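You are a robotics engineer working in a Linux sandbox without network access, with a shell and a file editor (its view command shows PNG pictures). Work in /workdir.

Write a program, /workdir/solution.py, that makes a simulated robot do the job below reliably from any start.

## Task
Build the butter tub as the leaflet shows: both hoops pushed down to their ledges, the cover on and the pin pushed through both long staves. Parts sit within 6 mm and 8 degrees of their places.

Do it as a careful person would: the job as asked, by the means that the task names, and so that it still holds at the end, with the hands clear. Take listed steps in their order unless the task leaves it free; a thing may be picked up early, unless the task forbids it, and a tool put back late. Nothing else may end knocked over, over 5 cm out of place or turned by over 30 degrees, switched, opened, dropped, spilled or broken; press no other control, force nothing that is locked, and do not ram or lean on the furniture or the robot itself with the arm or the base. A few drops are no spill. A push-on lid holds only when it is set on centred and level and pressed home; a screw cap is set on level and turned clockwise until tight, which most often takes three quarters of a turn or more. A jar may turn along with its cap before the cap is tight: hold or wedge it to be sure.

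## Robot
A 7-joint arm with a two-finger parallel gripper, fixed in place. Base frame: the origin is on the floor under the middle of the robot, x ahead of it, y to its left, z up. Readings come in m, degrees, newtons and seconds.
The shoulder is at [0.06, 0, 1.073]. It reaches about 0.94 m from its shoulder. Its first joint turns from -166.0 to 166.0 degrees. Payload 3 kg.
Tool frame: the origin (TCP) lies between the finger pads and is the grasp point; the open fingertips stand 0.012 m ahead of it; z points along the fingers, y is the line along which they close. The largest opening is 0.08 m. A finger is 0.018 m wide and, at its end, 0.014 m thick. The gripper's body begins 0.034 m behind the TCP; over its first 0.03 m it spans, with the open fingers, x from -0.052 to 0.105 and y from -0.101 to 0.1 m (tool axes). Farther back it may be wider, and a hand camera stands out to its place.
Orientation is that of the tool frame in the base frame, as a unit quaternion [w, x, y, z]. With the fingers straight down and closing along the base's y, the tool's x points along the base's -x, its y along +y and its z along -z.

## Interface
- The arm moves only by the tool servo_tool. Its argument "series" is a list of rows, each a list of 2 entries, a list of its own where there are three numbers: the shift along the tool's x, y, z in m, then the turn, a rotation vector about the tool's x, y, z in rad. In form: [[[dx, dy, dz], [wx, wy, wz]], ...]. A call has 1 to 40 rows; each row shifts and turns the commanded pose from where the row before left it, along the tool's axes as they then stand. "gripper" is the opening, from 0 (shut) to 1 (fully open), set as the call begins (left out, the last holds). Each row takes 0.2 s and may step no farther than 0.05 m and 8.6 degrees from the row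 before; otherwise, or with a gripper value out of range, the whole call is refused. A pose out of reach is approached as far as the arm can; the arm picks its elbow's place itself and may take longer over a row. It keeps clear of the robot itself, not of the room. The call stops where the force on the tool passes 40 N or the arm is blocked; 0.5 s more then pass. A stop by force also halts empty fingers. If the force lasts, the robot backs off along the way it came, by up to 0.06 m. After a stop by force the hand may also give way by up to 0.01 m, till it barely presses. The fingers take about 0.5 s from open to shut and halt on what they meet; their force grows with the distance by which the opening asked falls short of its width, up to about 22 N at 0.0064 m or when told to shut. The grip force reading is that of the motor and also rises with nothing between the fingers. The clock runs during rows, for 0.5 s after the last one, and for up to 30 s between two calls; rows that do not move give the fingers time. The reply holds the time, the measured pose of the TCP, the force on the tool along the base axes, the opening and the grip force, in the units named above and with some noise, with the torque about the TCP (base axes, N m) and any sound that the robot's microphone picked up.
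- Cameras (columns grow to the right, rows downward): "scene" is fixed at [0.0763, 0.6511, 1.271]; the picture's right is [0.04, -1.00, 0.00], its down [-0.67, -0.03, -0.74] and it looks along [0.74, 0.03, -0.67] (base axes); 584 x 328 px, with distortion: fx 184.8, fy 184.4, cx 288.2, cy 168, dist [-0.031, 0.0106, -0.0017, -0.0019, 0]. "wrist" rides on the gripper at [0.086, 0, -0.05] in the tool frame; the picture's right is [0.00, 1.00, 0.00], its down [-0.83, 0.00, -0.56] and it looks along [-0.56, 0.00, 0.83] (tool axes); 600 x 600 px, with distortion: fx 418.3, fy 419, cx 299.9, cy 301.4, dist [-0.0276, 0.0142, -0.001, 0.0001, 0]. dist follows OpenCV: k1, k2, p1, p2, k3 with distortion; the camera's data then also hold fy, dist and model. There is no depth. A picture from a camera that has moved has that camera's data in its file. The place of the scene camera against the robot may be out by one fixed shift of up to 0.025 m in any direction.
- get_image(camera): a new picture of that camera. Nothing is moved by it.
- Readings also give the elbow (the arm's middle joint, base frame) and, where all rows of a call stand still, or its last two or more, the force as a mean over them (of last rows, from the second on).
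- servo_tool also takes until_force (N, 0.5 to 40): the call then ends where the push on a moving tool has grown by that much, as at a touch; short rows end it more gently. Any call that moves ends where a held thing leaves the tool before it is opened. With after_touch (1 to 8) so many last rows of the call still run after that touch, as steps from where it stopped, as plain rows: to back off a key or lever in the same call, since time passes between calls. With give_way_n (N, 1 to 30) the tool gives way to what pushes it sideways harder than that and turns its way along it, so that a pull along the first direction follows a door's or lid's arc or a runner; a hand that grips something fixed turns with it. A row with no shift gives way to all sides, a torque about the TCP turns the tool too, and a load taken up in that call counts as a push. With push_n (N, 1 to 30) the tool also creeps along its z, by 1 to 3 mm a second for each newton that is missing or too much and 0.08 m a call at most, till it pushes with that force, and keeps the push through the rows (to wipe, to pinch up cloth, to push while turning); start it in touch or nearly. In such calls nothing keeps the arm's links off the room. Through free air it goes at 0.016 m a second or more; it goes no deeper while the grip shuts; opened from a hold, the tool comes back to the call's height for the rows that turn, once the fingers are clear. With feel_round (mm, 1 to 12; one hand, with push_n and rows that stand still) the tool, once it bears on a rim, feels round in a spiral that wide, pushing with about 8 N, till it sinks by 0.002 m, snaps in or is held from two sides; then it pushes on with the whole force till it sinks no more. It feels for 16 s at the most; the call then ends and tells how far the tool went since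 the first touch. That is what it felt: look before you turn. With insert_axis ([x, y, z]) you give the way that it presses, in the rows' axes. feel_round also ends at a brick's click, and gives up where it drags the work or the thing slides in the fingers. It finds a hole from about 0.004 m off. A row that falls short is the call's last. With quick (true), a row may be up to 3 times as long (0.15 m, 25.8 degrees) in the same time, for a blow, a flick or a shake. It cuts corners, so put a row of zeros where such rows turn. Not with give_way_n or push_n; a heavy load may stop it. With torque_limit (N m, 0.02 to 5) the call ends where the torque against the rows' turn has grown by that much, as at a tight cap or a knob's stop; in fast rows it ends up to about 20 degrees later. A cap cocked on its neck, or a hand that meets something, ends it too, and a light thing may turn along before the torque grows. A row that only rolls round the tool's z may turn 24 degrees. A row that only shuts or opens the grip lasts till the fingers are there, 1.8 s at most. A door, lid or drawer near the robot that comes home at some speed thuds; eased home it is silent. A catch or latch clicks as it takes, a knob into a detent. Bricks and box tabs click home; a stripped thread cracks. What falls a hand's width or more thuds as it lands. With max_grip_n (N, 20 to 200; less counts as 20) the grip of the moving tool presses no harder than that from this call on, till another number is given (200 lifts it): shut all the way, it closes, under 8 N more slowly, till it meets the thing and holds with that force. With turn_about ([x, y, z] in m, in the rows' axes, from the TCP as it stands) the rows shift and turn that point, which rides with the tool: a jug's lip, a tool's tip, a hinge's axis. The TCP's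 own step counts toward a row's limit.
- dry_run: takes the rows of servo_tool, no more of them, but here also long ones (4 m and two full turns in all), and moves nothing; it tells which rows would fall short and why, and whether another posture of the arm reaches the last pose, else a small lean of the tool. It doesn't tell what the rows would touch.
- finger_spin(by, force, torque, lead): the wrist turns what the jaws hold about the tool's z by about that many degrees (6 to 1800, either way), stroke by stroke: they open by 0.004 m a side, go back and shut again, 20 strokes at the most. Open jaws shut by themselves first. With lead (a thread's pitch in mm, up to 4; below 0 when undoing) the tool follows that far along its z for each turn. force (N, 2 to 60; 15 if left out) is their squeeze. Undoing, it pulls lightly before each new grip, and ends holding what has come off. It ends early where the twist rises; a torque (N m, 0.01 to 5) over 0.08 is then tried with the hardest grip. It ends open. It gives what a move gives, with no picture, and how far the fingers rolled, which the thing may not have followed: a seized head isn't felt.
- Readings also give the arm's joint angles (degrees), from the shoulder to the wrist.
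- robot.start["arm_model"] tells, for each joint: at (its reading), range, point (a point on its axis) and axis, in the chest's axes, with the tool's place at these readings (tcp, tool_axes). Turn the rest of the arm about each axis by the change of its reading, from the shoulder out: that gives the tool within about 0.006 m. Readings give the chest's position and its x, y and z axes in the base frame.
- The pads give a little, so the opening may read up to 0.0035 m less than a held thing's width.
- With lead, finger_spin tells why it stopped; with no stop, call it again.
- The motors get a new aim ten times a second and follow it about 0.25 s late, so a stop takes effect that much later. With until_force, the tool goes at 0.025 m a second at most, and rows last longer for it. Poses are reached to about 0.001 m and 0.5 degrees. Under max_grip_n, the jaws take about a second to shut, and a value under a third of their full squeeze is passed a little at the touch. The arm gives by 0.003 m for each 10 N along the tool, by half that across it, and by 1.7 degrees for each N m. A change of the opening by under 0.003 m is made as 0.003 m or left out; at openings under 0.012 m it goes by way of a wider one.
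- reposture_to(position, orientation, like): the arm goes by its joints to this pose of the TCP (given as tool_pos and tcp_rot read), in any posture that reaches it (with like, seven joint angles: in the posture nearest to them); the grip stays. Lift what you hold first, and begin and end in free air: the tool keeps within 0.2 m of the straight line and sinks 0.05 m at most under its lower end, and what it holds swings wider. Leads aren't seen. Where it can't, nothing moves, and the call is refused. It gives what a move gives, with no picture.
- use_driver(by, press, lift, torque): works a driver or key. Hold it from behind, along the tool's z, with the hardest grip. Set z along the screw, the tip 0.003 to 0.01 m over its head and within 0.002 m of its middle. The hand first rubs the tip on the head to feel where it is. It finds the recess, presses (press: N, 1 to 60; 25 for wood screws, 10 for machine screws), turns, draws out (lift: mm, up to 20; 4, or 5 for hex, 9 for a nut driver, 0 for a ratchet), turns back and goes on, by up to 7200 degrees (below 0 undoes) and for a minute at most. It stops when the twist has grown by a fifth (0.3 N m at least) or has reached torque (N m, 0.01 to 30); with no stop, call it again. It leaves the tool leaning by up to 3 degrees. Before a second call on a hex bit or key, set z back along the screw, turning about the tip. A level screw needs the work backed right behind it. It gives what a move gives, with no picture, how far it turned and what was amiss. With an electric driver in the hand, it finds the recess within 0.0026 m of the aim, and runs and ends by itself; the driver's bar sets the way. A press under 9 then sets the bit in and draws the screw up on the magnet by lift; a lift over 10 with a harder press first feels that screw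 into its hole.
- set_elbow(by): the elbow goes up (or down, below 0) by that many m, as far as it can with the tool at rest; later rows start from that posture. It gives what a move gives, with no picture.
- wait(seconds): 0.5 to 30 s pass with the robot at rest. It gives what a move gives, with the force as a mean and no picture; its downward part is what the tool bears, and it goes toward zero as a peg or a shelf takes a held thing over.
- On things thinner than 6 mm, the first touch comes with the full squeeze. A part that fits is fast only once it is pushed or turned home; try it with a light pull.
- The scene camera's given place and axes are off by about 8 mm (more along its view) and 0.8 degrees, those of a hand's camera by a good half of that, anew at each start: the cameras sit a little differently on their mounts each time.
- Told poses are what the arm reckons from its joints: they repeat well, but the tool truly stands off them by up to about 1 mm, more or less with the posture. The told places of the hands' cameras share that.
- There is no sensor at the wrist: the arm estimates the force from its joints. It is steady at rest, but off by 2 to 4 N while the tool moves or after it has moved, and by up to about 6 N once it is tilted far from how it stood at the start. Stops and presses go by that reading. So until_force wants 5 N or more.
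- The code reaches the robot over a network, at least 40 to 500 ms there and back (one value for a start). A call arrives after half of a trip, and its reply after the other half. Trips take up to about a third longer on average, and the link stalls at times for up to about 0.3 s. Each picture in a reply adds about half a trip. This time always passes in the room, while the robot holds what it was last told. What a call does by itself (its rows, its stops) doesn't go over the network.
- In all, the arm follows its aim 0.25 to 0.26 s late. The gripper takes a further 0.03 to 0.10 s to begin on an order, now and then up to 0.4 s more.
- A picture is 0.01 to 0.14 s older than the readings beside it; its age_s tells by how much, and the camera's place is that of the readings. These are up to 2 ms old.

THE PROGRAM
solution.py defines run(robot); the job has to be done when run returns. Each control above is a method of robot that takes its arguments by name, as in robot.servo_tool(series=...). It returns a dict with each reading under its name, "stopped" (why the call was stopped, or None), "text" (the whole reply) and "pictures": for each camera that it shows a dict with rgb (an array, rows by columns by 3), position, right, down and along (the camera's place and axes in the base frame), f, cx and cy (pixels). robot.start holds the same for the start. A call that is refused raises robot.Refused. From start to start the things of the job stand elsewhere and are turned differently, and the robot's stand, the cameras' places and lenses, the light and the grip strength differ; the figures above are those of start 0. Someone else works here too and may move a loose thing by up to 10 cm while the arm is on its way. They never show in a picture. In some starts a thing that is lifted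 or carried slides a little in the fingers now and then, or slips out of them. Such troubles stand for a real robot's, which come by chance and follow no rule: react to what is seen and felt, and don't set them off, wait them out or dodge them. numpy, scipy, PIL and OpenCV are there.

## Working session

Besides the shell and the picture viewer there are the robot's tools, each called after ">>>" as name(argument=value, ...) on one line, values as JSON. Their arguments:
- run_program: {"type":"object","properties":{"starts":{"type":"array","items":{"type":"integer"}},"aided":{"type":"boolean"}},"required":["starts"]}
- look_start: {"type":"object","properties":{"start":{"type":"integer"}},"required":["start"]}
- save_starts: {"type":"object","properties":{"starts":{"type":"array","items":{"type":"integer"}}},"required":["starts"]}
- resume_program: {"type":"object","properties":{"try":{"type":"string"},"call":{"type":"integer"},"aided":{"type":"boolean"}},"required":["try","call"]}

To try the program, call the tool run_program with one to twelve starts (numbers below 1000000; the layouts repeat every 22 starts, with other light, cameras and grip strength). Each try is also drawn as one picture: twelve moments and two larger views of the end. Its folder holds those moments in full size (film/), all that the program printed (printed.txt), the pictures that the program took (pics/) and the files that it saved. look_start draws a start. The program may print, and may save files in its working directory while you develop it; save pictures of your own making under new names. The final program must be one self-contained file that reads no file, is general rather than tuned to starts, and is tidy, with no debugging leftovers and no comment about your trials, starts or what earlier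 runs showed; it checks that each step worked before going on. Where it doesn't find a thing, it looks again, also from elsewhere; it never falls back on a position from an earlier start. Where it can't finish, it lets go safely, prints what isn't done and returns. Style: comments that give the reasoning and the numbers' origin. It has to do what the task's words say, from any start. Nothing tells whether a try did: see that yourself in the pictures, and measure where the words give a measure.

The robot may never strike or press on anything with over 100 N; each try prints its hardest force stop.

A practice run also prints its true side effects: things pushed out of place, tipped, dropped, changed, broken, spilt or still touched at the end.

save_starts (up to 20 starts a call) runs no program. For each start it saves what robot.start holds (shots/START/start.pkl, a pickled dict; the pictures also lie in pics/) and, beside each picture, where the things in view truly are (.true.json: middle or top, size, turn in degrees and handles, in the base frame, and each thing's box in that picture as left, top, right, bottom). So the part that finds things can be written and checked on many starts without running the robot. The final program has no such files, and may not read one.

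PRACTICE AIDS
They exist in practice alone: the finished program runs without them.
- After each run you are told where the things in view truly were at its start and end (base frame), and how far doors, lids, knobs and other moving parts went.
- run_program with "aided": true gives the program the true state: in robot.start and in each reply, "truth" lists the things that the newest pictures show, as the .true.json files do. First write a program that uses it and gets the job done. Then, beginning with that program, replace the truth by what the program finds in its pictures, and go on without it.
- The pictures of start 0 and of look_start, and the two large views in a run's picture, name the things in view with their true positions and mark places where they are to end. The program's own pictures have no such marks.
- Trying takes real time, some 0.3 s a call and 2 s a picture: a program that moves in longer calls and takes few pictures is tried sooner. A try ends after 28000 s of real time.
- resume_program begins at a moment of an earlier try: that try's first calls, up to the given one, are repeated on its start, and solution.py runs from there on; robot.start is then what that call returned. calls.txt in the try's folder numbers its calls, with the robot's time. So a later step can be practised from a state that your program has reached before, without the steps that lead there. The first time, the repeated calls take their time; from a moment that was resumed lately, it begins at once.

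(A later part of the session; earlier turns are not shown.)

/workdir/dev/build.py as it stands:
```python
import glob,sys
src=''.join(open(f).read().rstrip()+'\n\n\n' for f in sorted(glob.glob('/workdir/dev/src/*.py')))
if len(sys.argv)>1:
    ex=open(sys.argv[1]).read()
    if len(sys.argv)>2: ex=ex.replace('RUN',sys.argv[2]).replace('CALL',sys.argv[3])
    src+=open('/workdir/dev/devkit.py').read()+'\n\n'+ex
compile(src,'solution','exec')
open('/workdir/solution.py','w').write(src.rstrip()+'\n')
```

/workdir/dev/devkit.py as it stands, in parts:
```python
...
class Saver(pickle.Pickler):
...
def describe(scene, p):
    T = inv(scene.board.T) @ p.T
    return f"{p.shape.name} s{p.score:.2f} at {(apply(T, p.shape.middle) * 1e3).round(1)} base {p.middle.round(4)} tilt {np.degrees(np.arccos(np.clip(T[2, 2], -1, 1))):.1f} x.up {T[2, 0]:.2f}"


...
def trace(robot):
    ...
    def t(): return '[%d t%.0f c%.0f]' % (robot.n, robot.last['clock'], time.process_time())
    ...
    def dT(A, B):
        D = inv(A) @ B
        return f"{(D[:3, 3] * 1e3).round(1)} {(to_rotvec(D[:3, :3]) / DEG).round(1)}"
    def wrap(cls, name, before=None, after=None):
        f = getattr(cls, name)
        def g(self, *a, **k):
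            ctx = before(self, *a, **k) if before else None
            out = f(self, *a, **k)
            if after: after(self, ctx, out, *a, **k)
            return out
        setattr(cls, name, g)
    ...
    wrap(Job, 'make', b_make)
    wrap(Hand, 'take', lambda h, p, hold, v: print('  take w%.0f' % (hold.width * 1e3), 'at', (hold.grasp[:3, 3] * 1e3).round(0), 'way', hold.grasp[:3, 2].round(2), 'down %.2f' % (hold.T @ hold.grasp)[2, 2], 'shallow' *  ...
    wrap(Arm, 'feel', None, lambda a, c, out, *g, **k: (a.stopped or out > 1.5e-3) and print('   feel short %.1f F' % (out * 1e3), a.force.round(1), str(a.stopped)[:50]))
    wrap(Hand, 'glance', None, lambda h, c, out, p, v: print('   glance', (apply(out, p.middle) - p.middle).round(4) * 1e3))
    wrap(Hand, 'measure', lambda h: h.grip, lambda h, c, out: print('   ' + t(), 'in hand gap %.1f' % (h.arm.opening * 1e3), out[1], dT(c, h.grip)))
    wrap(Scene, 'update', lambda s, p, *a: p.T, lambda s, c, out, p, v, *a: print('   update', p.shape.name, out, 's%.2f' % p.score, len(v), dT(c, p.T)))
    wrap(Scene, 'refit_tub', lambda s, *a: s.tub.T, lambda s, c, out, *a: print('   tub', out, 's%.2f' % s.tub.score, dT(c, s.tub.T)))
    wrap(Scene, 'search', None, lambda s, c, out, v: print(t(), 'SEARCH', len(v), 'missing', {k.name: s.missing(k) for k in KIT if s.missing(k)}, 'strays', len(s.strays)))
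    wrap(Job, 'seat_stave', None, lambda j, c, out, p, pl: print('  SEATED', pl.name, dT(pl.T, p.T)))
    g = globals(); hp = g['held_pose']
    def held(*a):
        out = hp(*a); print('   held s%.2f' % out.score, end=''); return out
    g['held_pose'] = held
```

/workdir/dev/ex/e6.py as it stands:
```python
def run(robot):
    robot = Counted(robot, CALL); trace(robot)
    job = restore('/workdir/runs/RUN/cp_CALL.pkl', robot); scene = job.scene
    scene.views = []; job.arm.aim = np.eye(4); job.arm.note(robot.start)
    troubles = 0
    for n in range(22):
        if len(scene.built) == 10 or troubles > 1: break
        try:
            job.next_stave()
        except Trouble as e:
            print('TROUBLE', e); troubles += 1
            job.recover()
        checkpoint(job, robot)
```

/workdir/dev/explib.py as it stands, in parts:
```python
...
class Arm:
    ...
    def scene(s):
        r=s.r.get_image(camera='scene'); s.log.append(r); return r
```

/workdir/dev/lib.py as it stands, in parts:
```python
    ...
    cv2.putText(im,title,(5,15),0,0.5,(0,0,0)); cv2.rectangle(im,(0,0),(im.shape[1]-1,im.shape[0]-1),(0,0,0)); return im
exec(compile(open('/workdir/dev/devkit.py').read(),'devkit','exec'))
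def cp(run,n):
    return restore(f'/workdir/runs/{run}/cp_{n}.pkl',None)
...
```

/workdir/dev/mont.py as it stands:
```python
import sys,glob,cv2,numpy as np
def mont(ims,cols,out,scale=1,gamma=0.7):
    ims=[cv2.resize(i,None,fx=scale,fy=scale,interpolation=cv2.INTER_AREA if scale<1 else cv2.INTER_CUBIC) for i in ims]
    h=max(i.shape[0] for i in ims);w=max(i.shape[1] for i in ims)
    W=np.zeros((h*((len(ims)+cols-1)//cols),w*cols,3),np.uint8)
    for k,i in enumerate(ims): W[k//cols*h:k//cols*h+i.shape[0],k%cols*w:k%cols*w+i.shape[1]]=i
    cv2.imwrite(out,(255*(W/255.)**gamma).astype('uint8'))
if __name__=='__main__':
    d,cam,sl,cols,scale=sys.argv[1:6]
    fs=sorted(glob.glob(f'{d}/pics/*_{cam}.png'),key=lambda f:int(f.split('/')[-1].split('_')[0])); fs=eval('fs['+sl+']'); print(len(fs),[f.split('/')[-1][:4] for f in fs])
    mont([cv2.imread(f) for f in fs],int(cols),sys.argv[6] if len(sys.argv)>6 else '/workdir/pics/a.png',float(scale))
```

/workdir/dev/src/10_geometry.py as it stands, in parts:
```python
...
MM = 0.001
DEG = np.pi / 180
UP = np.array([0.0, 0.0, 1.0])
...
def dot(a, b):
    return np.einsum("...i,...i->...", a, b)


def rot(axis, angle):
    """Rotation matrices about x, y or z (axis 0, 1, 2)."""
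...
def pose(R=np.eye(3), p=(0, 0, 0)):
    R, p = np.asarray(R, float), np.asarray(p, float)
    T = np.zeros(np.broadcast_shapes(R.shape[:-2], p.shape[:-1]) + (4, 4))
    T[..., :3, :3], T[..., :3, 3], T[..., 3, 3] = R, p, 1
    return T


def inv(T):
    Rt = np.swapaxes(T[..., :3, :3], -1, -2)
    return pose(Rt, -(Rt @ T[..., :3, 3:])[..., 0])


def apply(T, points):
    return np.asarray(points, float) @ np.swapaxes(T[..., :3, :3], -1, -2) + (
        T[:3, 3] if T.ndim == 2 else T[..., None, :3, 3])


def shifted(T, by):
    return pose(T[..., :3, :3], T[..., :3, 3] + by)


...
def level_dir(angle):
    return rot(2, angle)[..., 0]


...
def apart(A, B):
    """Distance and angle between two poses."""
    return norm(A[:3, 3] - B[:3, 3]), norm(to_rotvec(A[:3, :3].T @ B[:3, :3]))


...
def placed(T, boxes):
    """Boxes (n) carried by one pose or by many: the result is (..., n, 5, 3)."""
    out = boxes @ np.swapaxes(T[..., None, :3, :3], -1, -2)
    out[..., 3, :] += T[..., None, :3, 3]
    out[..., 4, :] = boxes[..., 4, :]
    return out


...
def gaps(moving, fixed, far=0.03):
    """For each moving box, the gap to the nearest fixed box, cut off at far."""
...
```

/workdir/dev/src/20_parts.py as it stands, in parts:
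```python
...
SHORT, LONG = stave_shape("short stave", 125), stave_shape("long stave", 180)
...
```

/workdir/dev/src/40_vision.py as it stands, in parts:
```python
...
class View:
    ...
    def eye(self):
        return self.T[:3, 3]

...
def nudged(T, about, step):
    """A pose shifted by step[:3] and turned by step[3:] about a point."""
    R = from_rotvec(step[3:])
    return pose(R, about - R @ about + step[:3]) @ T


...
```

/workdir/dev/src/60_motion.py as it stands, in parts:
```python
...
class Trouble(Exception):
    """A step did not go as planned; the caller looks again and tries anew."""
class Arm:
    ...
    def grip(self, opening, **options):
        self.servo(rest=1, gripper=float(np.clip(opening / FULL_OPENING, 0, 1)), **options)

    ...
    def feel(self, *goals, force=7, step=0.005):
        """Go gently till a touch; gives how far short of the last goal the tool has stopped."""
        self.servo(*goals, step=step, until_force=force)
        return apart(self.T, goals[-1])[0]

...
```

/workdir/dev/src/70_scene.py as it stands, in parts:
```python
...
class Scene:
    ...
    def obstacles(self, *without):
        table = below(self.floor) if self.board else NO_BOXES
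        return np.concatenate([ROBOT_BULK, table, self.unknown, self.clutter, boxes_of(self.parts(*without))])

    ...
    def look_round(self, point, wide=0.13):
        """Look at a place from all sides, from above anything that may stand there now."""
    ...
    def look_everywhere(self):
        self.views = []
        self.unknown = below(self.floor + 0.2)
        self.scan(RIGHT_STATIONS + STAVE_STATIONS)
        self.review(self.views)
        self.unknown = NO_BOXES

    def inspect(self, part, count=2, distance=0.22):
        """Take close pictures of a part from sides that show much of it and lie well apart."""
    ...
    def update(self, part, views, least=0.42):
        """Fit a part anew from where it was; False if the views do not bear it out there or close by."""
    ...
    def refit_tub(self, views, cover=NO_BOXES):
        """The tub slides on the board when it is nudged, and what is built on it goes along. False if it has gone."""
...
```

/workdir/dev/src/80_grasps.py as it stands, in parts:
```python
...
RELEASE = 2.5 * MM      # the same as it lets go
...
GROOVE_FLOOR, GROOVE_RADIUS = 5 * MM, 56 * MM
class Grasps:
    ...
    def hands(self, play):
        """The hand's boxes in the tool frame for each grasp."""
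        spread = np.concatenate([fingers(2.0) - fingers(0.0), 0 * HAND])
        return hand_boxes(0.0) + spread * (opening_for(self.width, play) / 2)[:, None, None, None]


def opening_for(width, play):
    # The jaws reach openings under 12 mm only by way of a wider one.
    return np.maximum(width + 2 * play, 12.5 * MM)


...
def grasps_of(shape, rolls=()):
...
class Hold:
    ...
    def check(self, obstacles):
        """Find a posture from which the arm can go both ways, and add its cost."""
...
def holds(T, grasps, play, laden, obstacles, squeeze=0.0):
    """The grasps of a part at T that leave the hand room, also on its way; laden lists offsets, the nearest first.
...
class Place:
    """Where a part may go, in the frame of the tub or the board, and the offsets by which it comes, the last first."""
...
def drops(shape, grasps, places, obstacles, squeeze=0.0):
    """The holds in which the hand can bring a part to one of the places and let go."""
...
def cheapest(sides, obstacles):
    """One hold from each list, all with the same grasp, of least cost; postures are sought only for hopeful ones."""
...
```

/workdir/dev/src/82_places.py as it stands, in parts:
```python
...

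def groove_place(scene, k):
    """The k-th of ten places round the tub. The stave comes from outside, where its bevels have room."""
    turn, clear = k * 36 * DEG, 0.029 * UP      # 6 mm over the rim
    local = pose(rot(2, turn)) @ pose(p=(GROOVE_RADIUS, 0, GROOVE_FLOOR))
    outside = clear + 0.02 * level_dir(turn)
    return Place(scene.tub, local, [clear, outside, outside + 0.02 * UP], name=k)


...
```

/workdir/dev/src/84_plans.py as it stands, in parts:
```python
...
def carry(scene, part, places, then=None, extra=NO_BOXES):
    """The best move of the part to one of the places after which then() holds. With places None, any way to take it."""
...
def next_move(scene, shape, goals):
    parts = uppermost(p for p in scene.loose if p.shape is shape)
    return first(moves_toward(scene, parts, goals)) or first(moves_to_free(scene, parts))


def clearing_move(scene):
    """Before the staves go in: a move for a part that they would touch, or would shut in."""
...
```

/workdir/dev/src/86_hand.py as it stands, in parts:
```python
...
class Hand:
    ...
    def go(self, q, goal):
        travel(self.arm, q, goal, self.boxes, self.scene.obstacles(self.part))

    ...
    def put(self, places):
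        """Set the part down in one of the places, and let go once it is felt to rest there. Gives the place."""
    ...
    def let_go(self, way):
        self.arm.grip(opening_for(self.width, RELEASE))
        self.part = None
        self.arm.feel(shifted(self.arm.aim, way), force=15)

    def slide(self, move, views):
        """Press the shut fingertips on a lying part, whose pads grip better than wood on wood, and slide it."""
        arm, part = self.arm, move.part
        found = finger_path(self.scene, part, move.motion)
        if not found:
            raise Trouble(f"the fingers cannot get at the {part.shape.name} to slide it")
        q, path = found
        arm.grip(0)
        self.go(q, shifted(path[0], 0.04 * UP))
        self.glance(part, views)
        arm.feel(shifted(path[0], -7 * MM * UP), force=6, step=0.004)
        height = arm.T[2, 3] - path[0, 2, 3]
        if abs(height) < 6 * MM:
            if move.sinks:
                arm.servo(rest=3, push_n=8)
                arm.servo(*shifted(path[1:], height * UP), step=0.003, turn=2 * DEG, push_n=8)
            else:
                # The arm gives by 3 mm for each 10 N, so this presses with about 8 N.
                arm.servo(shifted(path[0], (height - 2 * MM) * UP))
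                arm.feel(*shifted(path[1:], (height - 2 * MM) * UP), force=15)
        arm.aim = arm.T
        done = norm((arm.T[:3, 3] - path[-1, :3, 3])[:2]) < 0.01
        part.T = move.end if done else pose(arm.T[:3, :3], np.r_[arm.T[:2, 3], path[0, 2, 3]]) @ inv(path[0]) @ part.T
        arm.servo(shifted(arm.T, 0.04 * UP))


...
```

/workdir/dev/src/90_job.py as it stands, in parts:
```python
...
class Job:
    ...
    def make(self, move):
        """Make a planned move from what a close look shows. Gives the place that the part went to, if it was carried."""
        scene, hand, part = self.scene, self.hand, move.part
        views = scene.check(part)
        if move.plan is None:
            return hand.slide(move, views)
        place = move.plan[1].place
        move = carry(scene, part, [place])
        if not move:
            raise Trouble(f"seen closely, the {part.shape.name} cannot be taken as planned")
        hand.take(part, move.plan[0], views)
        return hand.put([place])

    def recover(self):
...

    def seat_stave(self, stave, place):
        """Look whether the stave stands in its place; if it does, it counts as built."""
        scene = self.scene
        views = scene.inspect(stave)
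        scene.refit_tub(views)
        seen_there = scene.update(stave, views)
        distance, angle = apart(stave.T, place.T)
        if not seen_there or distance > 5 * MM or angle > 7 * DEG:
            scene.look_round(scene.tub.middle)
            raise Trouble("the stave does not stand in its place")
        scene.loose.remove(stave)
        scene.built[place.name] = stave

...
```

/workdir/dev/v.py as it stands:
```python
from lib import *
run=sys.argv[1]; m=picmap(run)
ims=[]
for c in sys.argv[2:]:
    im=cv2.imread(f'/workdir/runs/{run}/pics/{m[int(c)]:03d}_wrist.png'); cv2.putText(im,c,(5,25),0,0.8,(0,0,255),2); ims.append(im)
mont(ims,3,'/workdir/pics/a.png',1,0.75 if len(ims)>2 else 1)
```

View /workdir/pics/a.png

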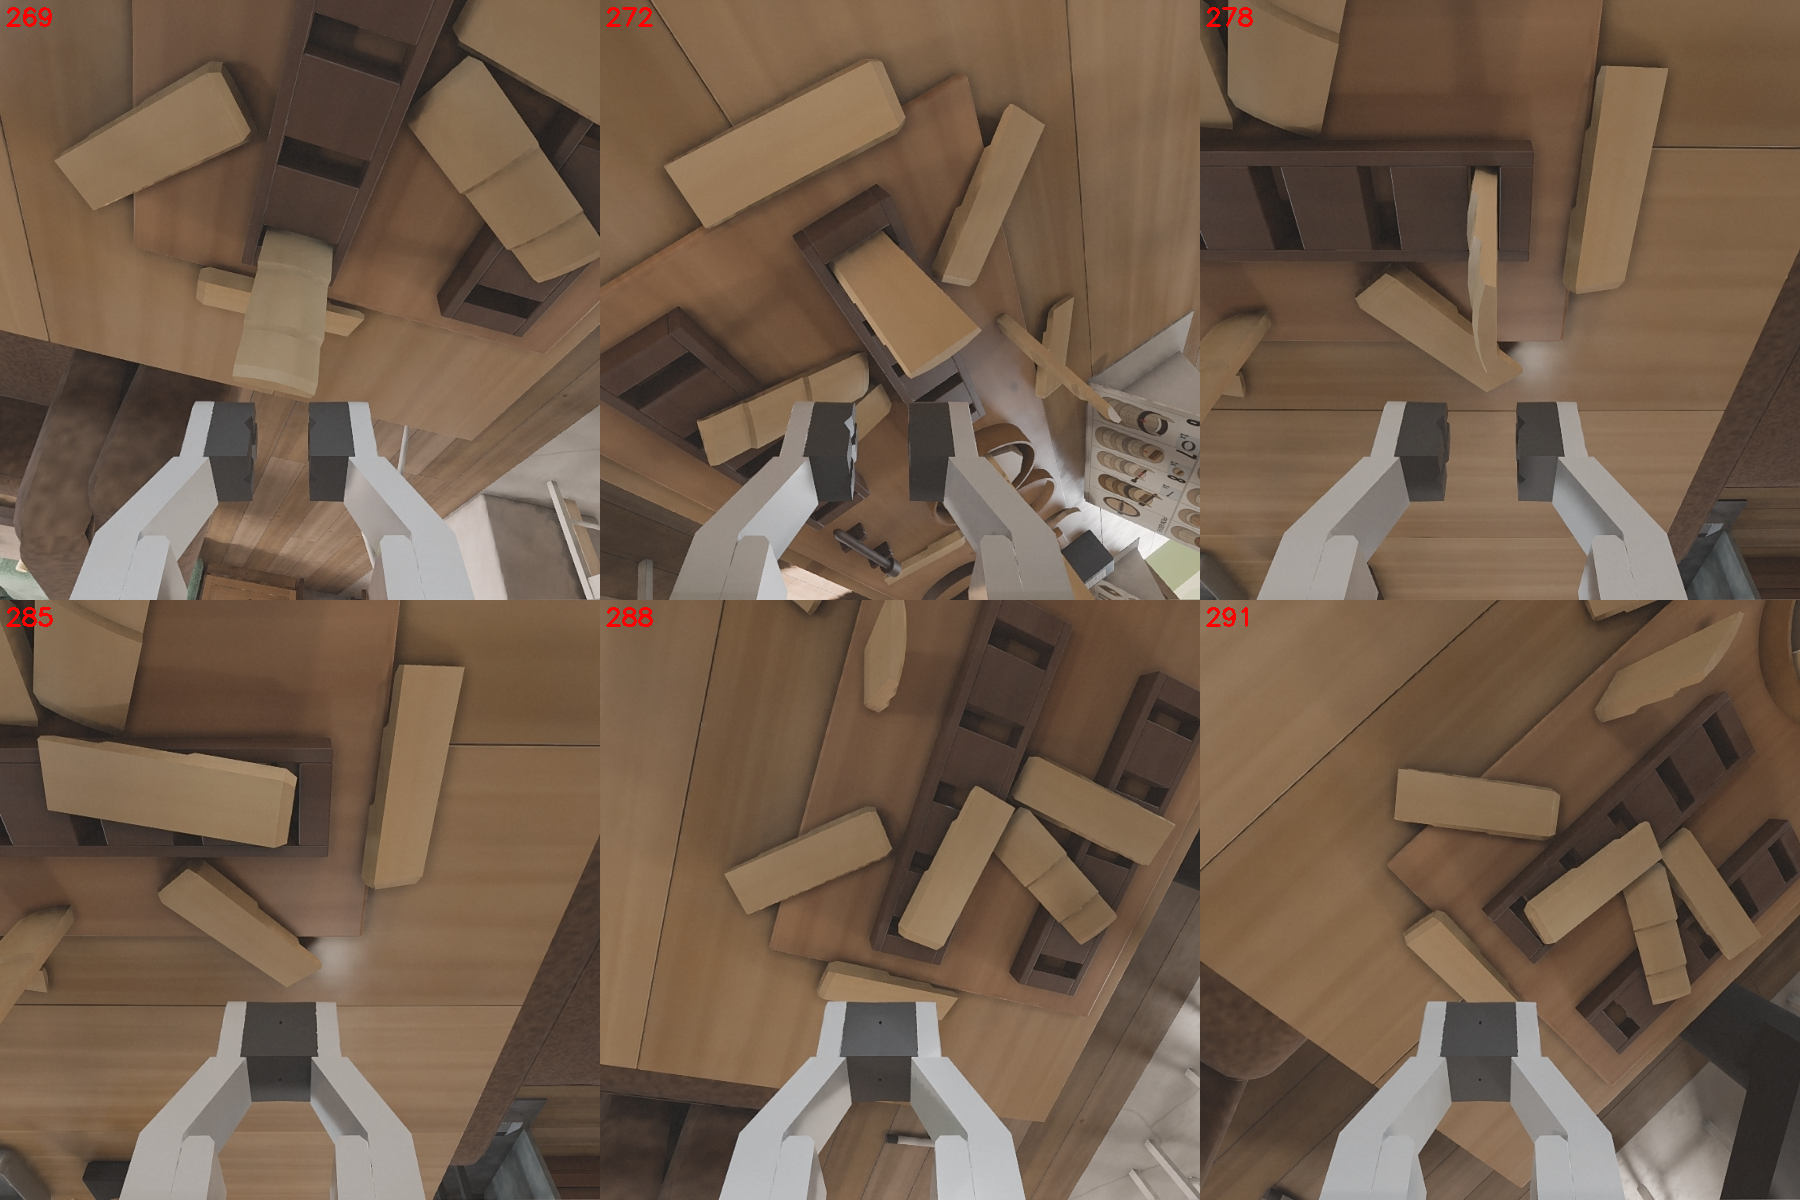

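```bash
cd /workdir/dev; cat > t3.py <<'E'
from lib import *
job=cp('016_start113',237); scene=job.scene
for k,p in scene.built.items(): print(k,describe(scene,p), (inv(groove_place(scene,k).T)@p.T)[:3,3]*1e3)
part=[p for p in scene.loose if p.T[2,2]>0.9][0]
obs=scene.obstacles(part)
G=grasps_of(SHORT)
print(len(scene.strays), apply(inv(scene.board.T),scene.strays.reshape(-1,3)))
for k in (1,4,6,9):
  for sq in (0,0.001,0.002,0.003):
    E=drops(SHORT,G,[groove_place(scene,k)],obs,sq)
    print(k,sq,len(E),[( (h.grasp[:3,3]*1e3).round(1).tolist(),round(np.degrees(np.arcsin(h.grasp[1,2]))),round(h.cost,2)) for h in E][:4])
pl=groove_place(scene,1)
for i in np.flatnonzero((np.abs(G.T[:,2,3]-0.121)<1e-4)&(np.abs(G.T[:,1,3]-0.0075)<1e-4)&(G.T[:,2,2]<-0.999)):
    for off in [np.zeros(3)]+pl.entry:
        T=shifted(pl.T@G.T[i],off)
        print(i,off,(gaps(placed(T,G.hands(RELEASE)[i]),obs)*1e3).round(1))
E
python t3.py
```

```text
5 long stave s0.58 at [-57.6  -0.6  95.3] base [0.5527 0.3667 0.8247] tilt 3.0 x.up 0.05 [-0.9328  0.2662  0.1476]
0 long stave s0.59 at [62.9 -0.  95.8] base [0.6384 0.282  0.8251] tilt 0.3 x.up -0.00 [-0.2807  0.5953  0.8781]
1 [[0.1853 0.1939 0.0638]
 [0.2126 0.2032 0.0434]]
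1 0 0 []
1 0.001 0 []
1 0.002 0 []
1 0.003 10 [([23.2, 0.0, 39.5], 0, np.float64(0.68)), ([23.2, 0.0, 57.5], 0, np.float64(0.72)), ([21.3, 0.0, 85.9], 0, np.float64(0.79)), ([20.3, 0.0, 84.5], 0, np.float64(0.73))]
4 0 19 [([20.3, 0.0, 84.5], 0, np.float64(0.82)), ([20.8, 0.0, 80.3], 0, np.float64(0.89)), ([22.0, 0.0, 77.9], 0, np.float64(0.75)), ([20.3, 0.0, 93.5], 0, np.float64(0.57))]
4 0.001 22 [([23.7, 0.0, 53.3], 0, np.float64(0.77)), ([19.3, 0.0, 83.1], 0, np.float64(0.51)), ([19.8, 0.0, 79.2], 0, np.float64(0.45)), ([20.0, 0.0, 76.4], 0, np.float64(0.58))]
4 0.002 23 [([22.7, 0.0, 52.2], 0, np.float64(0.54)), ([17.8, 0.0, 80.9], 0, np.float64(0.54)), ([18.3, 0.0, 77.7], 0, np.float64(0.32)), ([18.5, 0.0, 75.2], 0, np.float64(0.45))]
4 0.003 24 [([21.2, 0.0, 50.7], 0, np.float64(0.41)), ([15.8, 0.0, 78.1], 0, np.float64(0.65)), ([16.3, 0.0, 75.6], 0, np.float64(0.32)), ([16.5, 0.0, 73.6], 0, np.float64(0.35))]
6 0 34 [([20.3, 0.0, 84.5], 0, np.float64(0.6)), ([20.8, 0.0, 80.3], 0, np.float64(0.6)), ([21.0, 0.0, 77.2], 0, np.float64(0.63)), ([20.9, 0.0, 74.4], 0, np.float64(0.64))]
6 0.001 42 [([24.8, 0.0, 30.0], 0, np.float64(0.75)), ([23.8, 0.0, 47.4], 0, np.float64(0.57)), ([23.3, 0.0, 44.5], 0, np.float64(0.62)), ([17.8, 0.0, 80.9], 0, np.float64(0.82))]
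6 0.002 43 [([23.8, 0.0, 29.4], 0, np.float64(0.66)), ([21.3, 0.0, 46.0], 0, np.float64(0.8)), ([22.3, 0.0, 44.1], 0, np.float64(0.38)), ([17.8, 0.0, 80.9], 0, np.float64(0.57))]
6 0.003 45 [([22.8, 0.0, 28.9], 0, np.float64(0.6)), ([19.3, 0.0, 44.8], 0, np.float64(0.82)), ([20.8, 0.0, 43.6], 0, np.float64(0.29)), ([15.8, 0.0, 78.1], 0, np.float64(0.69))]
9 0 0 []
9 0.001 0 []
9 0.002 0 []
9 0.003 49 [([23.2, 0.0, 39.5], 0, np.float64(0.68)), ([23.2, 0.0, 57.5], 0, np.float64(0.68)), ([23.7, 0.0, 53.3], 0, np.float64(0.65)), ([23.7, 0.0, 53.3], 0, np.float64(0.68))]
781 [0. 0. 0.] [ 15.3  15.5  14.   17.7  18.2  17.   -4.4   4.   16.  -14.   30.   30.   30. ]
781 [0.    0.    0.029] [16.1 15.6 14.2 18.6 18.3 17.1  3.9 30.  30.  15.  30.  30.  30. ]
781 [ 0.0198 -0.0031  0.029 ] [16.1 15.6 14.2 30.  30.  28.9  4.3 30.  30.  15.  30.  30.  30. ]
781 [ 0.0198 -0.0031  0.049 ] [16.2 15.8 14.3 30.  30.  29.  23.  30.  30.  30.  30.  30.  30. ]
1794 [0. 0. 0.] [17.7 18.2 17.  15.3 15.5 14.  -4.4  4.  16.  30.  10.9  6.1 30. ]
1794 [0.    0.    0.029] [18.6 18.3 17.1 16.1 15.6 14.2  3.9 30.  30.  30.  13.3 30.  30. ]
1794 [ 0.0198 -0.0031  0.029 ] [30.  30.  28.9 16.1 15.6 14.2  4.3 30.  30.  30.  24.4 30.  30. ]
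1794 [ 0.0198 -0.0031  0.049 ] [30.  30.  29.  16.2 15.8 14.3 23.  30.  30.  30.  30.  30.  30. ]
```

```bash
cd /workdir/dev; sed -n 124,133p ../runs/016_start113/calls.txt; python v.py 016_start113 118 121 127 135 138; cat src/40_vision.py
```

```text
124 151.8 s servo_tool
125 156.2 s reposture_to
126 158.0 s servo_tool
127 158.7 s servo_tool
128 158.8 s get_image
129 161.9 s servo_tool
130 163.1 s servo_tool
131 168.8 s servo_tool
132 169.9 s servo_tool
133 172.3 s servo_tool
# ------------------------------------------------------------------ pictures, and fitting outlines to them


class Mount:
    """How far the hand camera truly sits from its told place, in its own axes."""

    def __init__(self):
        self.offset = np.eye(4)


class View:
    """A picture with its lens distortion taken out, and the camera's pose."""

    def __init__(self, picture, mount=None, opening=None):
        rgb = np.asarray(picture["rgb"])
        self.size = np.array(rgb.shape[1::-1])
        self.f = np.array([picture["f"], picture.get("fy", picture["f"])])
        self.centre = np.array([picture["cx"], picture["cy"]])
        K = np.array([[self.f[0], 0, self.centre[0]], [0, self.f[1], self.centre[1]], [0, 0, 1]])
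        self.rgb = cv2.undistort(rgb, K, np.array(picture.get("dist", np.zeros(5)), float))
        frame = np.column_stack([picture[k] for k in ("right", "down", "along")])
        self.told = pose(Rotation.from_matrix(frame).as_matrix(), picture["position"])
        self.mount = mount or Mount()
        self.free = np.zeros(rgb.shape[:2], np.uint8)
        self.free[5:-5, 5:-5] = 1
        if opening is not None:
            self.uncovered(self.free, placed(self.told @ inv(CAMERA), grown(fingers(opening), 3 * MM)))
        # Brightness and two colour differences: wood on wood may differ in colour alone.
        mix = np.float32([[0.3, 0.55, 0.15], [1, -1, 0], [0, -1, 1]])
        self.colour = cv2.transform(cv2.GaussianBlur(self.rgb.astype(np.float32), (0, 0), 0.7), mix)

    @cached_property
    def gradient(self):
        """The colour gradient's size, and its direction as the cosine and sine of the doubled angle."""
        gx, gy = (cv2.Sobel(self.colour, -1, dx, 1 - dx, scale=1 / 8) for dx in (1, 0))
        xx, yy, xy = (cv2.GaussianBlur(dot(a, b), (0, 0), 0.6) for a, b in ((gx, gx), (gy, gy), (gx, gy)))
        size = np.hypot(xx - yy, 2 * xy) + 1e-6
        return np.sqrt(size), (xx - yy) / size, 2 * xy / size

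    @cached_property
    def grain(self):
        """The gradient that noise and wood grain give; most of a picture has no edge."""
        return float(np.median(self.gradient[0][::5, ::5])) + 0.15

    @cached_property
    def edges(self):
        """Thinned edges, smeared by a pixel, with their doubled angles: clutter sums to 0 along an outline."""
        size, c, s = self.gradient
        across = np.dstack([np.sqrt(np.abs(1 + c) / 2), np.copysign(np.sqrt(np.abs(1 - c) / 2), s)])
        grid = np.dstack(np.meshgrid(*(np.arange(n, dtype=np.float32) for n in self.size)))
        ridge = (size >= self.sample(grid + across, size)) & (size > self.sample(grid - across, size))
        strength = ridge * np.clip(size / self.grain / 2.5 - 0.5, 0, 1) * self.free
        return np.dstack([cv2.GaussianBlur(np.dstack([strength * c, strength * s]), (0, 0), 1.1) * 2.5, self.free])

    def broad_edges(self, without=NO_BOXES):
        """The edges smeared more widely, for rough poses, less those that the given boxes cover."""
        free = self.uncovered(self.free.copy(), without)
        return np.dstack([cv2.GaussianBlur(self.edges[..., :2] * free[..., None], (0, 0), 1.6) * 1.55, free])

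    @cached_property
    def segments(self):
        """The straight edges of 14 pixels or more, as pairs of pixels."""
        grey = np.clip(self.colour[..., 0] * 1.6 / self.grain, 0, None)
        grey = np.where(grey < 170, grey, 170 + 85 * np.tanh((grey - 170) / 120)).astype(np.uint8)
        found = cv2.createLineSegmentDetector(cv2.LSD_REFINE_STD, 1.0).detect(grey)[0]
        ends = np.zeros((0, 2, 2)) if found is None else found.reshape(-1, 2, 2).astype(float)
        return ends[(norm(ends[:, 1] - ends[:, 0], axis=1) > 14) & (self.lookup(self.free, ends.mean(1)) > 0)]

    def evidence(self, points, along, field=None):
        """About 1 where the picture has an edge through the point in that direction, and whether it shows it."""
        lens = np.array([[self.f[0], 0, self.centre[0]], [0, self.f[1], self.centre[1]], [0, 0, 1]])
        M = (lens @ self.T[:3, :3].T).astype(np.float32)
        size = points.shape[:-1]
        x, y, w = M @ points.reshape(-1, 3).T.astype(np.float32, copy=False) - np.float32(M @ self.eye)[:, None]
        dx, dy, dw = M @ np.broadcast_to(along, points.shape).reshape(-1, 3).T.astype(np.float32, copy=False)
        w = 1 / np.maximum(w, 1e-3)
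        x, y = x * w, y * w
        dx, dy = dx - x * dw, dy - y * dw
        cell = (np.clip(y + 0.5, 0, self.size[1] - 1.0, dtype=np.float32).astype(np.int32) * int(self.size[0])
                + np.clip(x + 0.5, 0, self.size[0] - 1.0, dtype=np.float32).astype(np.int32))
        c, s, free = (self.edges if field is None else field).reshape(-1, 3).take(cell, 0).T
        xx, yy = dx * dx, dy * dy
        return ((c * (yy - xx) - 2 * s * dx * dy) / (xx + yy + 1e-6)).reshape(size), free.reshape(size)

    @property
    def T(self):
        return self.told @ self.mount.offset

    @property
    def eye(self):
        return self.T[:3, 3]

    def uncovered(self, mask, boxes):
        """Clear in the mask what these boxes cover."""
        for tips in corners(boxes):
            if self.local(tips)[:, 2].min() > 0.005:
                cv2.fillConvexPoly(mask, cv2.convexHull(self.pixels(tips).astype(np.int32)), 0)
        return mask

    def local(self, points):
        T = self.T
        return (points - T[:3, 3]) @ T[:3, :3]

    def pixels(self, points):
        X = self.local(points)
        return X[..., :2] / np.maximum(X[..., 2:], 1e-3) * self.f + self.centre

    def rays(self, pixels):
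        flat = (pixels - self.centre) / self.f
        return np.concatenate([flat, np.ones_like(flat[..., :1])], -1) @ self.T[:3, :3].T

    def lookup(self, image, pixels):
        """The image's values at the nearest pixels; beyond the picture, those at its border."""
        u = np.clip(pixels + 0.5, 0, self.size - 1).astype(int)
        return image[u[..., 1], u[..., 0]]

    def shows(self, points):
        return self.lookup(self.free, self.pixels(points)) > 0

    def sample(self, pixels, image=None):
        """Interpolated values on a grid of pixels (rows, columns, 2)."""
        return cv2.remap(self.colour if image is None else image, pixels.astype(np.float32), None,
                         cv2.INTER_LINEAR, borderMode=cv2.BORDER_REPLICATE)


def seen(part, view, cover=NO_BOXES):
    """The indices of the part's edge points that the view should show."""
    shape, eye = part.shape, apply(inv(part.T), view.eye)
    facing = dot(shape.normals, (eye - shape.points)[:, None]) > 0
    i = np.flatnonzero((facing[:, 0] != facing[:, 1]) | (facing[:, 0] & shape.crease))
    i = i[view.shows(apply(part.T, shape.points[i]))]
    i = i[~hidden(eye, shape.points[i], shape.core)]
    return i[~hidden(view.eye, apply(part.T, shape.points[i]), cover)]


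def search(view, points, along, reach):
    """Look across each edge point for an edge within reach pixels.

    Gives the normal, how far along it the edge lies, how clear it is (0 to 1) and the pixels per m of edge.
    """
    u = view.pixels(points)
    t = (view.pixels(points + 0.1 * MM * along) - u) / (0.1 * MM)
    scale = norm(t, axis=1) + 1e-9
    t = t / scale[:, None]
    n = t[:, ::-1] * [-1, 1]
    s = np.arange(-reach - 1, reach + 1.01, 0.5)
    line = (u[:, None] + s[:, None] * n[:, None]).astype(np.float32)
    profile = sum(view.sample(line + np.float32(k * t[:, None])) for k in (-2, 0, 2))
    step = profile[:, 2:] - profile[:, :-2]
    step = np.sqrt(dot(step, step)) / (3 * view.grain)
    s, middle = s[2:-2], step[:, 1:-1]
    merit = ((middle > step[:, 2:]) & (middle >= step[:, :-2])) * np.log1p(middle ** 2 / 4) * np.exp(-1.4 * (s / reach) ** 2)
    rows, k = np.arange(len(u)), merit.argmax(1)
    before, peak, after = (step[rows, k + d] for d in range(3))
    offset = s[k] + 0.25 * (before - after) / np.minimum(before - 2 * peak + after, -1e-6)
    clear = np.clip(peak / 2.5 - 0.5, 0, 1) * (merit[rows, k] > 0)
    return n, np.where(clear > 0, offset, 0), clear, scale


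def pull(view, points, n):
    """How many pixels each point's image moves along n for each m that the point moves, in the base frame."""
    X = view.local(points)
    g = n * view.f / X[:, 2:]
    return np.c_[g, -dot(g, X[:, :2]) / X[:, 2]] @ view.T[:3, :3].T


def nudged(T, about, step):
    """A pose shifted by step[:3] and turned by step[3:] about a point."""
    R = from_rotvec(step[3:])
    return pose(R, about - R @ about + step[:3]) @ T


def robust_step(J, offset, weight, stiffness, spread):
    """Least squares for J step = offset, in which edges that miss by more than spread pixels count less."""
    step, H = np.zeros(J.shape[1]), np.diag(stiffness)
    for widen in (2, 1.4, 1, 1):
        w = weight / (1 + ((J @ step - offset) / (widen * spread)) ** 2) ** 2
        H = (J.T * w) @ J + np.diag(stiffness)
        step = np.linalg.solve(H, (J.T * w) @ offset)
    return step, H


# Weak springs that keep a fit from drifting where the pictures say nothing: 1 pixel for 2 mm or 2 degrees.
LOOSE = 1 / np.array([2 * MM] * 3 + [2 * DEG] * 3) ** 2
LEVEL = LOOSE * [1, 1, 1, 1e8, 1e8, 1]
STANDING = LOOSE * [1, 1, 1e8, 1, 1, 1]
SLIDING = LOOSE * [1, 1, 1e8, 1e8, 1e8, 1]


def matches(part, view, cover, reach):
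    i = seen(part, view, cover)
    if not len(i):
        return None
    points = apply(part.T, part.shape.points[i])
    n, offset, clear, scale = search(view, points, part.shape.along[i] @ part.T[:3, :3].T, reach)
    return i, points, n, offset, clear, scale * part.shape.length[i]


def near_boxes(part, views, boxes):
    """Those of the boxes that could stand between the part and one of the views."""
    if not len(boxes):
        return boxes
    way = np.concatenate([np.linspace(part.middle, view.eye, 8) for view in views])
    return boxes[point_gaps(way, boxes).min(0) < part.shape.size + 0.03]


def fit(part, views, cover=NO_BOXES, reaches=(5, 3, 2, 2), stiffness=LOOSE):
    """Move the part till its edges lie on those of the pictures."""
    for reach in reaches:
        rows, middle = [], part.middle
        for view in views:
            found = matches(part, view, cover, reach)
            if found:
                _, points, n, offset, clear, pixels = found
                g = pull(view, points, n)
                rows.append(np.c_[g, np.cross(points - middle, g), offset, clear * np.minimum(pixels / 6, 1.5)])
        if rows:
            rows = np.concatenate(rows)
            step, _ = robust_step(rows[:, :6], rows[:, 6], rows[:, 7], stiffness, max(0.7, reach / 3))
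            part.T = nudged(part.T, middle, step)
    return part


def rate(part, views, cover=NO_BOXES):
    """Set the part's score, the share of its visible edges that the pictures bear out, and its gain.

    Shown is the length of those edges. The gain is the length of edge found less half the length missed, in pixels. It serves to
    compare rival poses, so edges that run together in a picture count once.
    """
    found = total = 0.0
    for view in views:
        match = matches(part, view, cover, 2)
        if match:
            _, points, n, offset, clear, pixels = match
            u = view.pixels(points).astype(np.float32)
            n, half = n.astype(np.float32), pixels.astype(np.float32) / 2
            t = n[:, ::-1] * np.float32([-1, 1])
            across, along = (np.abs(d @ u.T - dot(d, u)[:, None]) for d in (n, t))
            overlap = np.clip(half + half[:, None] - along, 0, 2 * np.minimum(half, half[:, None]))
            crowd = (overlap * np.clip(2 - across / 1.2, 0, 1) * (np.abs(n @ n.T) > 0.9)).sum(1)
            weight = pixels * pixels / np.maximum(crowd, 1e-6)
            found += (weight * clear * np.exp(-0.5 * (offset / 0.6) ** 2)).sum()
            total += weight.sum()
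    part.score, part.gain, part.shown = found / (total + 30), found - 0.5 * (total - found), total
    return part


def calibrate(mount, parts, sightings):
    """Fit the hand camera's mounting error along with the poses of level parts seen from several sides.

    A sighting is the part's index, a view, and the part as fitted to that view alone.
    """
    marks = []
    for k, view, own in sightings:
        found = matches(own, view, NO_BOXES, 2)
        if found:
            i, points, n, offset, clear, _ = found
            marks.append((k, view, i, n, dot(view.pixels(points), n) + offset, clear))
    for spread in (20, 5, 1.5, 0.7):
        rows = []
        for k, view, i, n, mark, clear in marks:
            points = apply(parts[k].T, parts[k].shape.points[i])
            g = pull(view, points, n)
            own = g @ view.T[:3, :3]
            row = np.zeros((len(g), 6 * len(parts) + 8))
            row[:, 6 * k:6 * k + 6] = np.c_[g, np.cross(points - parts[k].middle, g)]
            row[:, -8:] = np.c_[-own, -np.cross(view.local(points), own), mark - dot(view.pixels(points), n), clear]
            rows.append(row)
        # The mount is off by about 4 mm and 0.5 degrees: that weighs as a quarter pixel at a dozen points.
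        prior = np.zeros((6, 6 * len(parts) + 8))
        scale = 0.25 / np.repeat([4 * MM, 0.5 * DEG], 3)
        error = np.r_[mount.offset[:3, 3], to_rotvec(mount.offset[:3, :3])]
        prior[:, -8:] = np.c_[np.diag(scale), -scale * error, np.full(6, 12)]
        rows = np.concatenate(rows + [prior])
        step, _ = robust_step(rows[:, :-2], rows[:, -2], rows[:, -1], np.r_[np.tile(LEVEL, len(parts)), LOOSE] / 100, spread)
        for k, part in enumerate(parts):
            part.T = nudged(part.T, part.middle, step[6 * k:6 * k + 6])
        mount.offset = mount.offset @ pose(from_rotvec(step[-3:]), step[-6:-3])Traceback (most recent call last):
  File "/workdir/dev/v.py", line 5, in <module>
    im=cv2.imread(f'/workdir/runs/{run}/pics/{m[int(c)]:03d}_wrist.png'); cv2.putText(im,c,(5,25),0,0.8,(0,0,255),2); ims.append(im)
                                              ~^^^^^^^^
KeyError: 118
```

```bash
cd /workdir/dev; python - <<'E'
import re
def sub(f,a,b):
    s=open(f).read(); assert s.count(a)==1,(f,a,s.count(a)); open(f,'w').write(s.replace(a,b))
sub('src/82_places.py','''def groove_place(scene, k):
    """The k-th of ten places round the tub. The stave comes from outside, where its bevels have room."""
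    turn, clear = k * 36 * DEG, 0.029 * UP      # 6 mm over the rim
    local = pose(rot(2, turn)) @ pose(p=(GROOVE_RADIUS, 0, GROOVE_FLOOR))
    outside = clear + 0.02 * level_dir(turn)
    return Place(scene.tub, local, [clear, outside, outside + 0.02 * UP], name=k)
''','''def groove_place(scene, k, out=0.0, aside=0.0):
    """The k-th of ten places round the tub, leaning by so many degrees. The stave comes from outside, where its bevels have room."""
    turn, clear = k * 36 * DEG, 0.029 * UP      # 6 mm over the rim
    local = pose(rot(2, turn)) @ pose(p=(GROOVE_RADIUS, 0, GROOVE_FLOOR))
    local = local @ nudged(np.eye(4), np.array([7, 0, 12]) * MM, np.array([0, 0, 0, -aside, out, 0]) * DEG)
    outside = clear + 0.02 * level_dir(turn)
    return Place(scene.tub, local, [clear, outside, outside + 0.02 * UP], 0.05 * out, name=k)


def groove_places(scene, k):
    """A stave that leans outward rights itself when let go; one that leans inward may stay so.

    Next to a long stave, a lean out and away from it makes room for the hand's body.
    """
    away = {1: 1, 4: -1}.get(k % 5)
    return [groove_place(scene, k, 0.7)] + ([groove_place(scene, k, 2, away)] if away else [])
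''')
sub('src/86_hand.py','''    def slide(self, move, views):''','''    def straighten(self, stave, place):
        """Close the fingers round the top of a leaning stave, where that top belongs."""
        arm, play = self.arm, 0.013
        grasps = grasps_of(stave.shape)
        grasps = grasps[(grasps.width < 9 * MM) & (grasps.T[:, 2, 2] < -0.97)]
        obstacles = self.scene.obstacles(stave)
        plan = cheapest([holds(place.T, grasps, play, [MM * UP], obstacles)], obstacles)
        if plan:
            goal, self.width = place.T @ plan[0].grasp, plan[0].width
            arm.grip(opening_for(self.width, play))
            self.go(plan[0].q_empty, shifted(goal, plan[0].way))
            if arm.feel(goal) < 2.5 * MM:
                arm.grip(0)
                stave.T = place.T
            self.let_go(plan[0].way)

    def slide(self, move, views):''')
sub('src/90_job.py','''            return hand.slide(move, views)
''','''            hand.slide(move, views)
            scene.check(part)
            return None
''')
sub('src/90_job.py','''        move = carry(scene, part, [place])
''','''        places = [place] if place.name is None else groove_places(scene, place.name)
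        move = carry(scene, part, places)
''')
sub('src/90_job.py','''        return hand.put([place])
''','''        return hand.put(places)
''')
s=open('src/90_job.py').read()
s=s[:s.index('    def seat_stave')]+'''    def seat_stave(self, stave, k):
        """Look whether the stave stands in its place; if it does, it counts as built."""
        scene = self.scene
        views = scene.inspect(stave)
        scene.refit_tub(views)
        seen_there = scene.update(stave, views)
        distance, angle = apart(stave.T, groove_place(scene, k).T)
        if not seen_there or distance > 5 * MM or angle > 7 * DEG:
            scene.look_round(scene.tub.middle)
            raise Trouble("the stave does not stand in its place")
        scene.loose.remove(stave)
        scene.built[k] = stave
        for j in (j % 10 for j in (k - 1, k, k + 1) if j % 10 in scene.built):
            other = scene.built[j]
            if (j == k or scene.update(other, views)) and dot(other.T[:3, 0], UP) > 1.5 * DEG:
                self.hand.straighten(other, groove_place(scene, j, 0.7))

    def next_stave(self):
        """One move toward the next stave of the leaflet: the two long ones, those at the back, those in front.

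        Of the short ones, those beside a long one come first, while their other side is still free.
        """
        scene = self.scene
        empty = [k for k in (0, 5, 1, 4, 2, 3, 6, 9, 7, 8) if k not in scene.built]
        shape = SHORT if empty[0] % 5 else LONG
        goals = [place for k in (empty[:1] if shape is SHORT else empty) if (k % 5 == 0) == (shape is LONG)
                 for place in groove_places(scene, k)]
        move = (not scene.built and clearing_move(scene)) or next_move(scene, shape, goals)
        if not move:
            scene.look_everywhere()
            raise Trouble(f"no {shape.name} can be taken")
        place = self.make(move)
        if place and place.name is not None:
            self.seat_stave(move.part, place.name)
'''
open('src/90_job.py','w').write(s)
sub('devkit.py',"""lambda j, c, out, p, pl: print('  SEATED', pl.name, dT(pl.T, p.T)))""","""lambda j, c, out, p, k: print('  SEATED', k, dT(groove_place(j.scene, k).T, p.T)))
    wrap(Hand, 'straighten', lambda h, p, pl: print('  STRAIGHTEN', pl.name, dT(pl.T, p.T)))
    wrap(Arm, 'call', None, lambda a, c, out, ctl, aim, **k: a.stopped and 'changed b' not in str(a.stopped) and print('  ' + t(), 'STOP', ctl, a.force.round(1), a.stopped))""")
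E
cat > t3.py <<'E'
from lib import *
job=cp('016_start113',237); scene=job.scene
part=[p for p in scene.loose if p.T[2,2]>0.9][0]
G=grasps_of(SHORT)
for fix in (0,1):
  if fix: scene.built[5].T=groove_place(scene,5).T
  obs=scene.obstacles(part)
  for k in (1,4,6,9):
   for pl in groove_places(scene,k):
    E=[h for h in drops(SHORT,G,[pl],obs) if h.width<0.02]
    print(fix,k,len(E),[( (h.grasp[:3,3]*1e3).round(1).tolist(),round(np.degrees(np.arcsin(h.grasp[1,2]))),round(float(h.cost+G.cost[h.index]),2)) for h in sorted(E,key=lambda h:h.cost+G.cost[h.index])][:3])
E
python t3.py
```

```text
0 1 0 []
0 1 0 []
0 4 0 []
0 4 1 [([4.0, -7.5, 121.0], 6, 1.33)]
0 6 0 []
0 6 1 [([4.0, 7.5, 121.0], -6, 1.31)]
0 9 0 []
0 9 0 []
1 1 3 [([4.0, 7.5, 121.0], 0, 1.18), ([4.0, 4.0, 121.0], -6, 1.22), ([4.0, 7.5, 121.0], -6, 1.39)]
1 1 9 [([4.0, 4.0, 117.0], -6, 0.94), ([4.0, 4.0, 121.0], -6, 1.02), ([4.0, 0.0, 117.0], -6, 1.03)]
1 4 1 [([4.0, -7.5, 121.0], 0, 1.22)]
1 4 6 [([4.0, -7.5, 121.0], 0, 1.05), ([4.0, 0.0, 117.0], 6, 1.09), ([4.0, -4.0, 121.0], 6, 1.14)]
1 6 3 [([4.0, 4.0, 117.0], -6, 1.06), ([4.0, 7.5, 121.0], 0, 1.22), ([4.0, 4.0, 121.0], -6, 1.29)]
1 6 8 [([4.0, 4.0, 117.0], -6, 0.86), ([4.0, 7.5, 121.0], 0, 1.05), ([4.0, 0.0, 117.0], -6, 1.09)]
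1 9 3 [([4.0, -7.5, 121.0], 0, 1.19), ([4.0, -4.0, 121.0], 6, 1.22), ([4.0, -7.5, 121.0], 6, 1.39)]
1 9 8 [([4.0, -4.0, 121.0], 6, 1.02), ([4.0, 0.0, 117.0], 6, 1.04), ([4.0, -7.5, 121.0], 0, 1.14)]
```

```bash
cd /workdir/dev; sed -i 's/troubles > 1/troubles > 3/; s/range(22)/range(26)/' ex/e6.py; python build.py ex/e6.py 016_start113 91
```

```text
(no output)
```

>>> resume_program(try="016_start113", call=91, aided=true)

```text
start 113: the program crashed; ended at 632 s after 413 calls; force stops 0; side effects: none; picture: runs/018_start113/film.png
truly, at the start (base frame, m): long stave middle [0.12, 0.554, 0.728], turned -74.0 degrees; short stave middle [0.595, 0.145, 0.736], turned 82.0 degrees; short stave middle [0.556, 0.49, 0.736], turned -47.0 degrees; short stave middle [0.513, 0.538, 0.792], turned -118.0 degrees; short stave middle [0.318, 0.474, 0.755], turned 45.0 degrees; long stave middle [0.235, 0.499, 0.756], turned 88.0 degrees; short stave middle [0.357, 0.427, 0.754], turned -139.0 degrees; short stave middle [0.508, 0.397, 0.792], turned -92.0 degrees; short stave middle [0.421, 0.641, 0.736], turned -131.0 degrees; short stave middle [0.28, 0.642, 0.73], turned -35.0 degrees; light hoop middle [0.735, 0.219, 0.738], turned -45.0 degrees; dark hoop middle [0.736, -0.011, 0.738], turned 34.0 degrees; tub cover middle [0.931, 0.09, 0.746], turned 139.0 degrees; locking pin middle [0.471, 0.222, 0.747], turned -45.0 degrees; stave board middle [0.559, 0.29, 0.736], turned -45.0 degrees; tub bottom middle [0.594, 0.325, 0.744], turned -45.0 degrees
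truly, at the end (base frame, m): long stave middle [0.638, 0.281, 0.825], turned -45.0 degrees; short stave middle [0.595, 0.145, 0.736], turned 82.0 degrees; short stave middle [0.623, 0.516, 0.726], turned -109.0 degrees; short stave middle [0.583, 0.386, 0.797], turned 100.0 degrees; short stave middle [0.649, 0.354, 0.797], turned 27.0 degrees; long stave middle [0.549, 0.369, 0.825], turned 136.0 degrees; short stave middle [0.629, 0.392, 0.805], turned 64.0 degrees; short stave middle [0.655, 0.315, 0.797], turned -9.0 degrees; short stave middle [0.421, 0.641, 0.736], turned -131.0 degrees; short stave middle [0.28, 0.642, 0.729], turned -35.0 degrees; light hoop middle [0.735, 0.219, 0.738], turned -45.0 degrees; dark hoop middle [0.736, -0.011, 0.738], turned 34.0 degrees; tub cover middle [0.931, 0.09, 0.746], turned 139.0 degrees; locking pin middle [0.471, 0.222, 0.747], turned -45.0 degrees; tub bottom middle [0.594, 0.325, 0.744], turned -45.0 degrees; stave board middle [0.559, 0.29, 0.736], turned -45.0 degrees
 0.2  -2.2]
   tub True s0.00 [0. 0. 0.] [0. 0. 0.]
  [500 t628 c22] STOP servo_tool [ 1.1  0.1 -1. ] stopped in row 3: the held thing left the tool; the commanded pose is now the measured one
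   feel short 40.1 F [ 0.7  0.4 -0.1] stopped in row 7: the force on the tool changed by
   feel short 17.8 F [1.5 1.2 0.1] None
   tub True s0.00 [0. 0. 0.] [0. 0. 0.]
Traceback (most recent call last):
  File "solution.py", line 2660, in run
    job.next_stave()
    ~~~~~~~~~~~~~~^^
  File "solution.py", line 2559, in next_stave
    place = self.make(move)
  File "solution.py", line 2628, in g
    out = f(self, *a, **k)
  File "solution.py", line 2516, in make
    return hand.put(places)
           ~~~~~~~~^^^^^^^^
  File "solution.py", line 2418, in put
    view, _ = self.measure()
              ~~~~~~~~~~~~^^
  File "solution.py", line 2628, in g
    out = f(self, *a, **k)
  File "solution.py", line 2381, in measure
    self.scene.look_round(arm.T[:3, 3], 0.16)
    ~~~~~~~~~~~~~~~~~~~~~^^^^^^^^^^^^^^^^^^^^
  File "solution.py", line 1579, in look_round
    self.review(self.views)
    ~~~~~~~~~~~^^^^^^^^^^^^
  File "solution.py", line 1564, in review
    self.search(views)
    ~~~~~~~~~~~^^^^^^^
  File "solution.py", line 2628, in g
    out = f(self, *a, **k)
  File "solution.py", line 1549, in search
    self.loose += find_staves(lines, views, self.parts(), self.floor, grid, wanted)
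                  ~~~~~~~~~~~^^^^^^^^^^^^^^^^^^^^^^^^^^^^^^^^^^^^^^^^^^^^^^^^^^^^^^
  File "solution.py", line 1079, in find_staves
    feet = upright_edges(fields, grid) if attempt else []
           ~~~~~~~~~~~~~^^^^^^^^^^^^^^
  File "solution.py", line 999, in upright_edges
    return [grid[cell] for cell in peaks(np.float32(found / (looks + 12)), count, 7)]
                                   ~~~~~^^^^^^^^^^^^^^^^^^^^^^^^^^^^^^^^^^^^^^^^^^^^
  File "solution.py", line 798, in peaks
    rows, columns = np.nonzero(image >= cv2.dilate(image, np.ones((apart_cells, apart_cells))))
                                        ~~~~~~~~~~^^^^^^^^^^^^^^^^^^^^^^^^^^^^^^^^^^^^^^^^^^^^
cv2.error: OpenCV(4.12.0) :-1: error: (-5:Bad argument) in function 'dilate'
> Overload resolution failed:
>  - src is not a numpy array, neither a scalar
>  - Expected Ptr<cv::UMat> for argument 'src'
```

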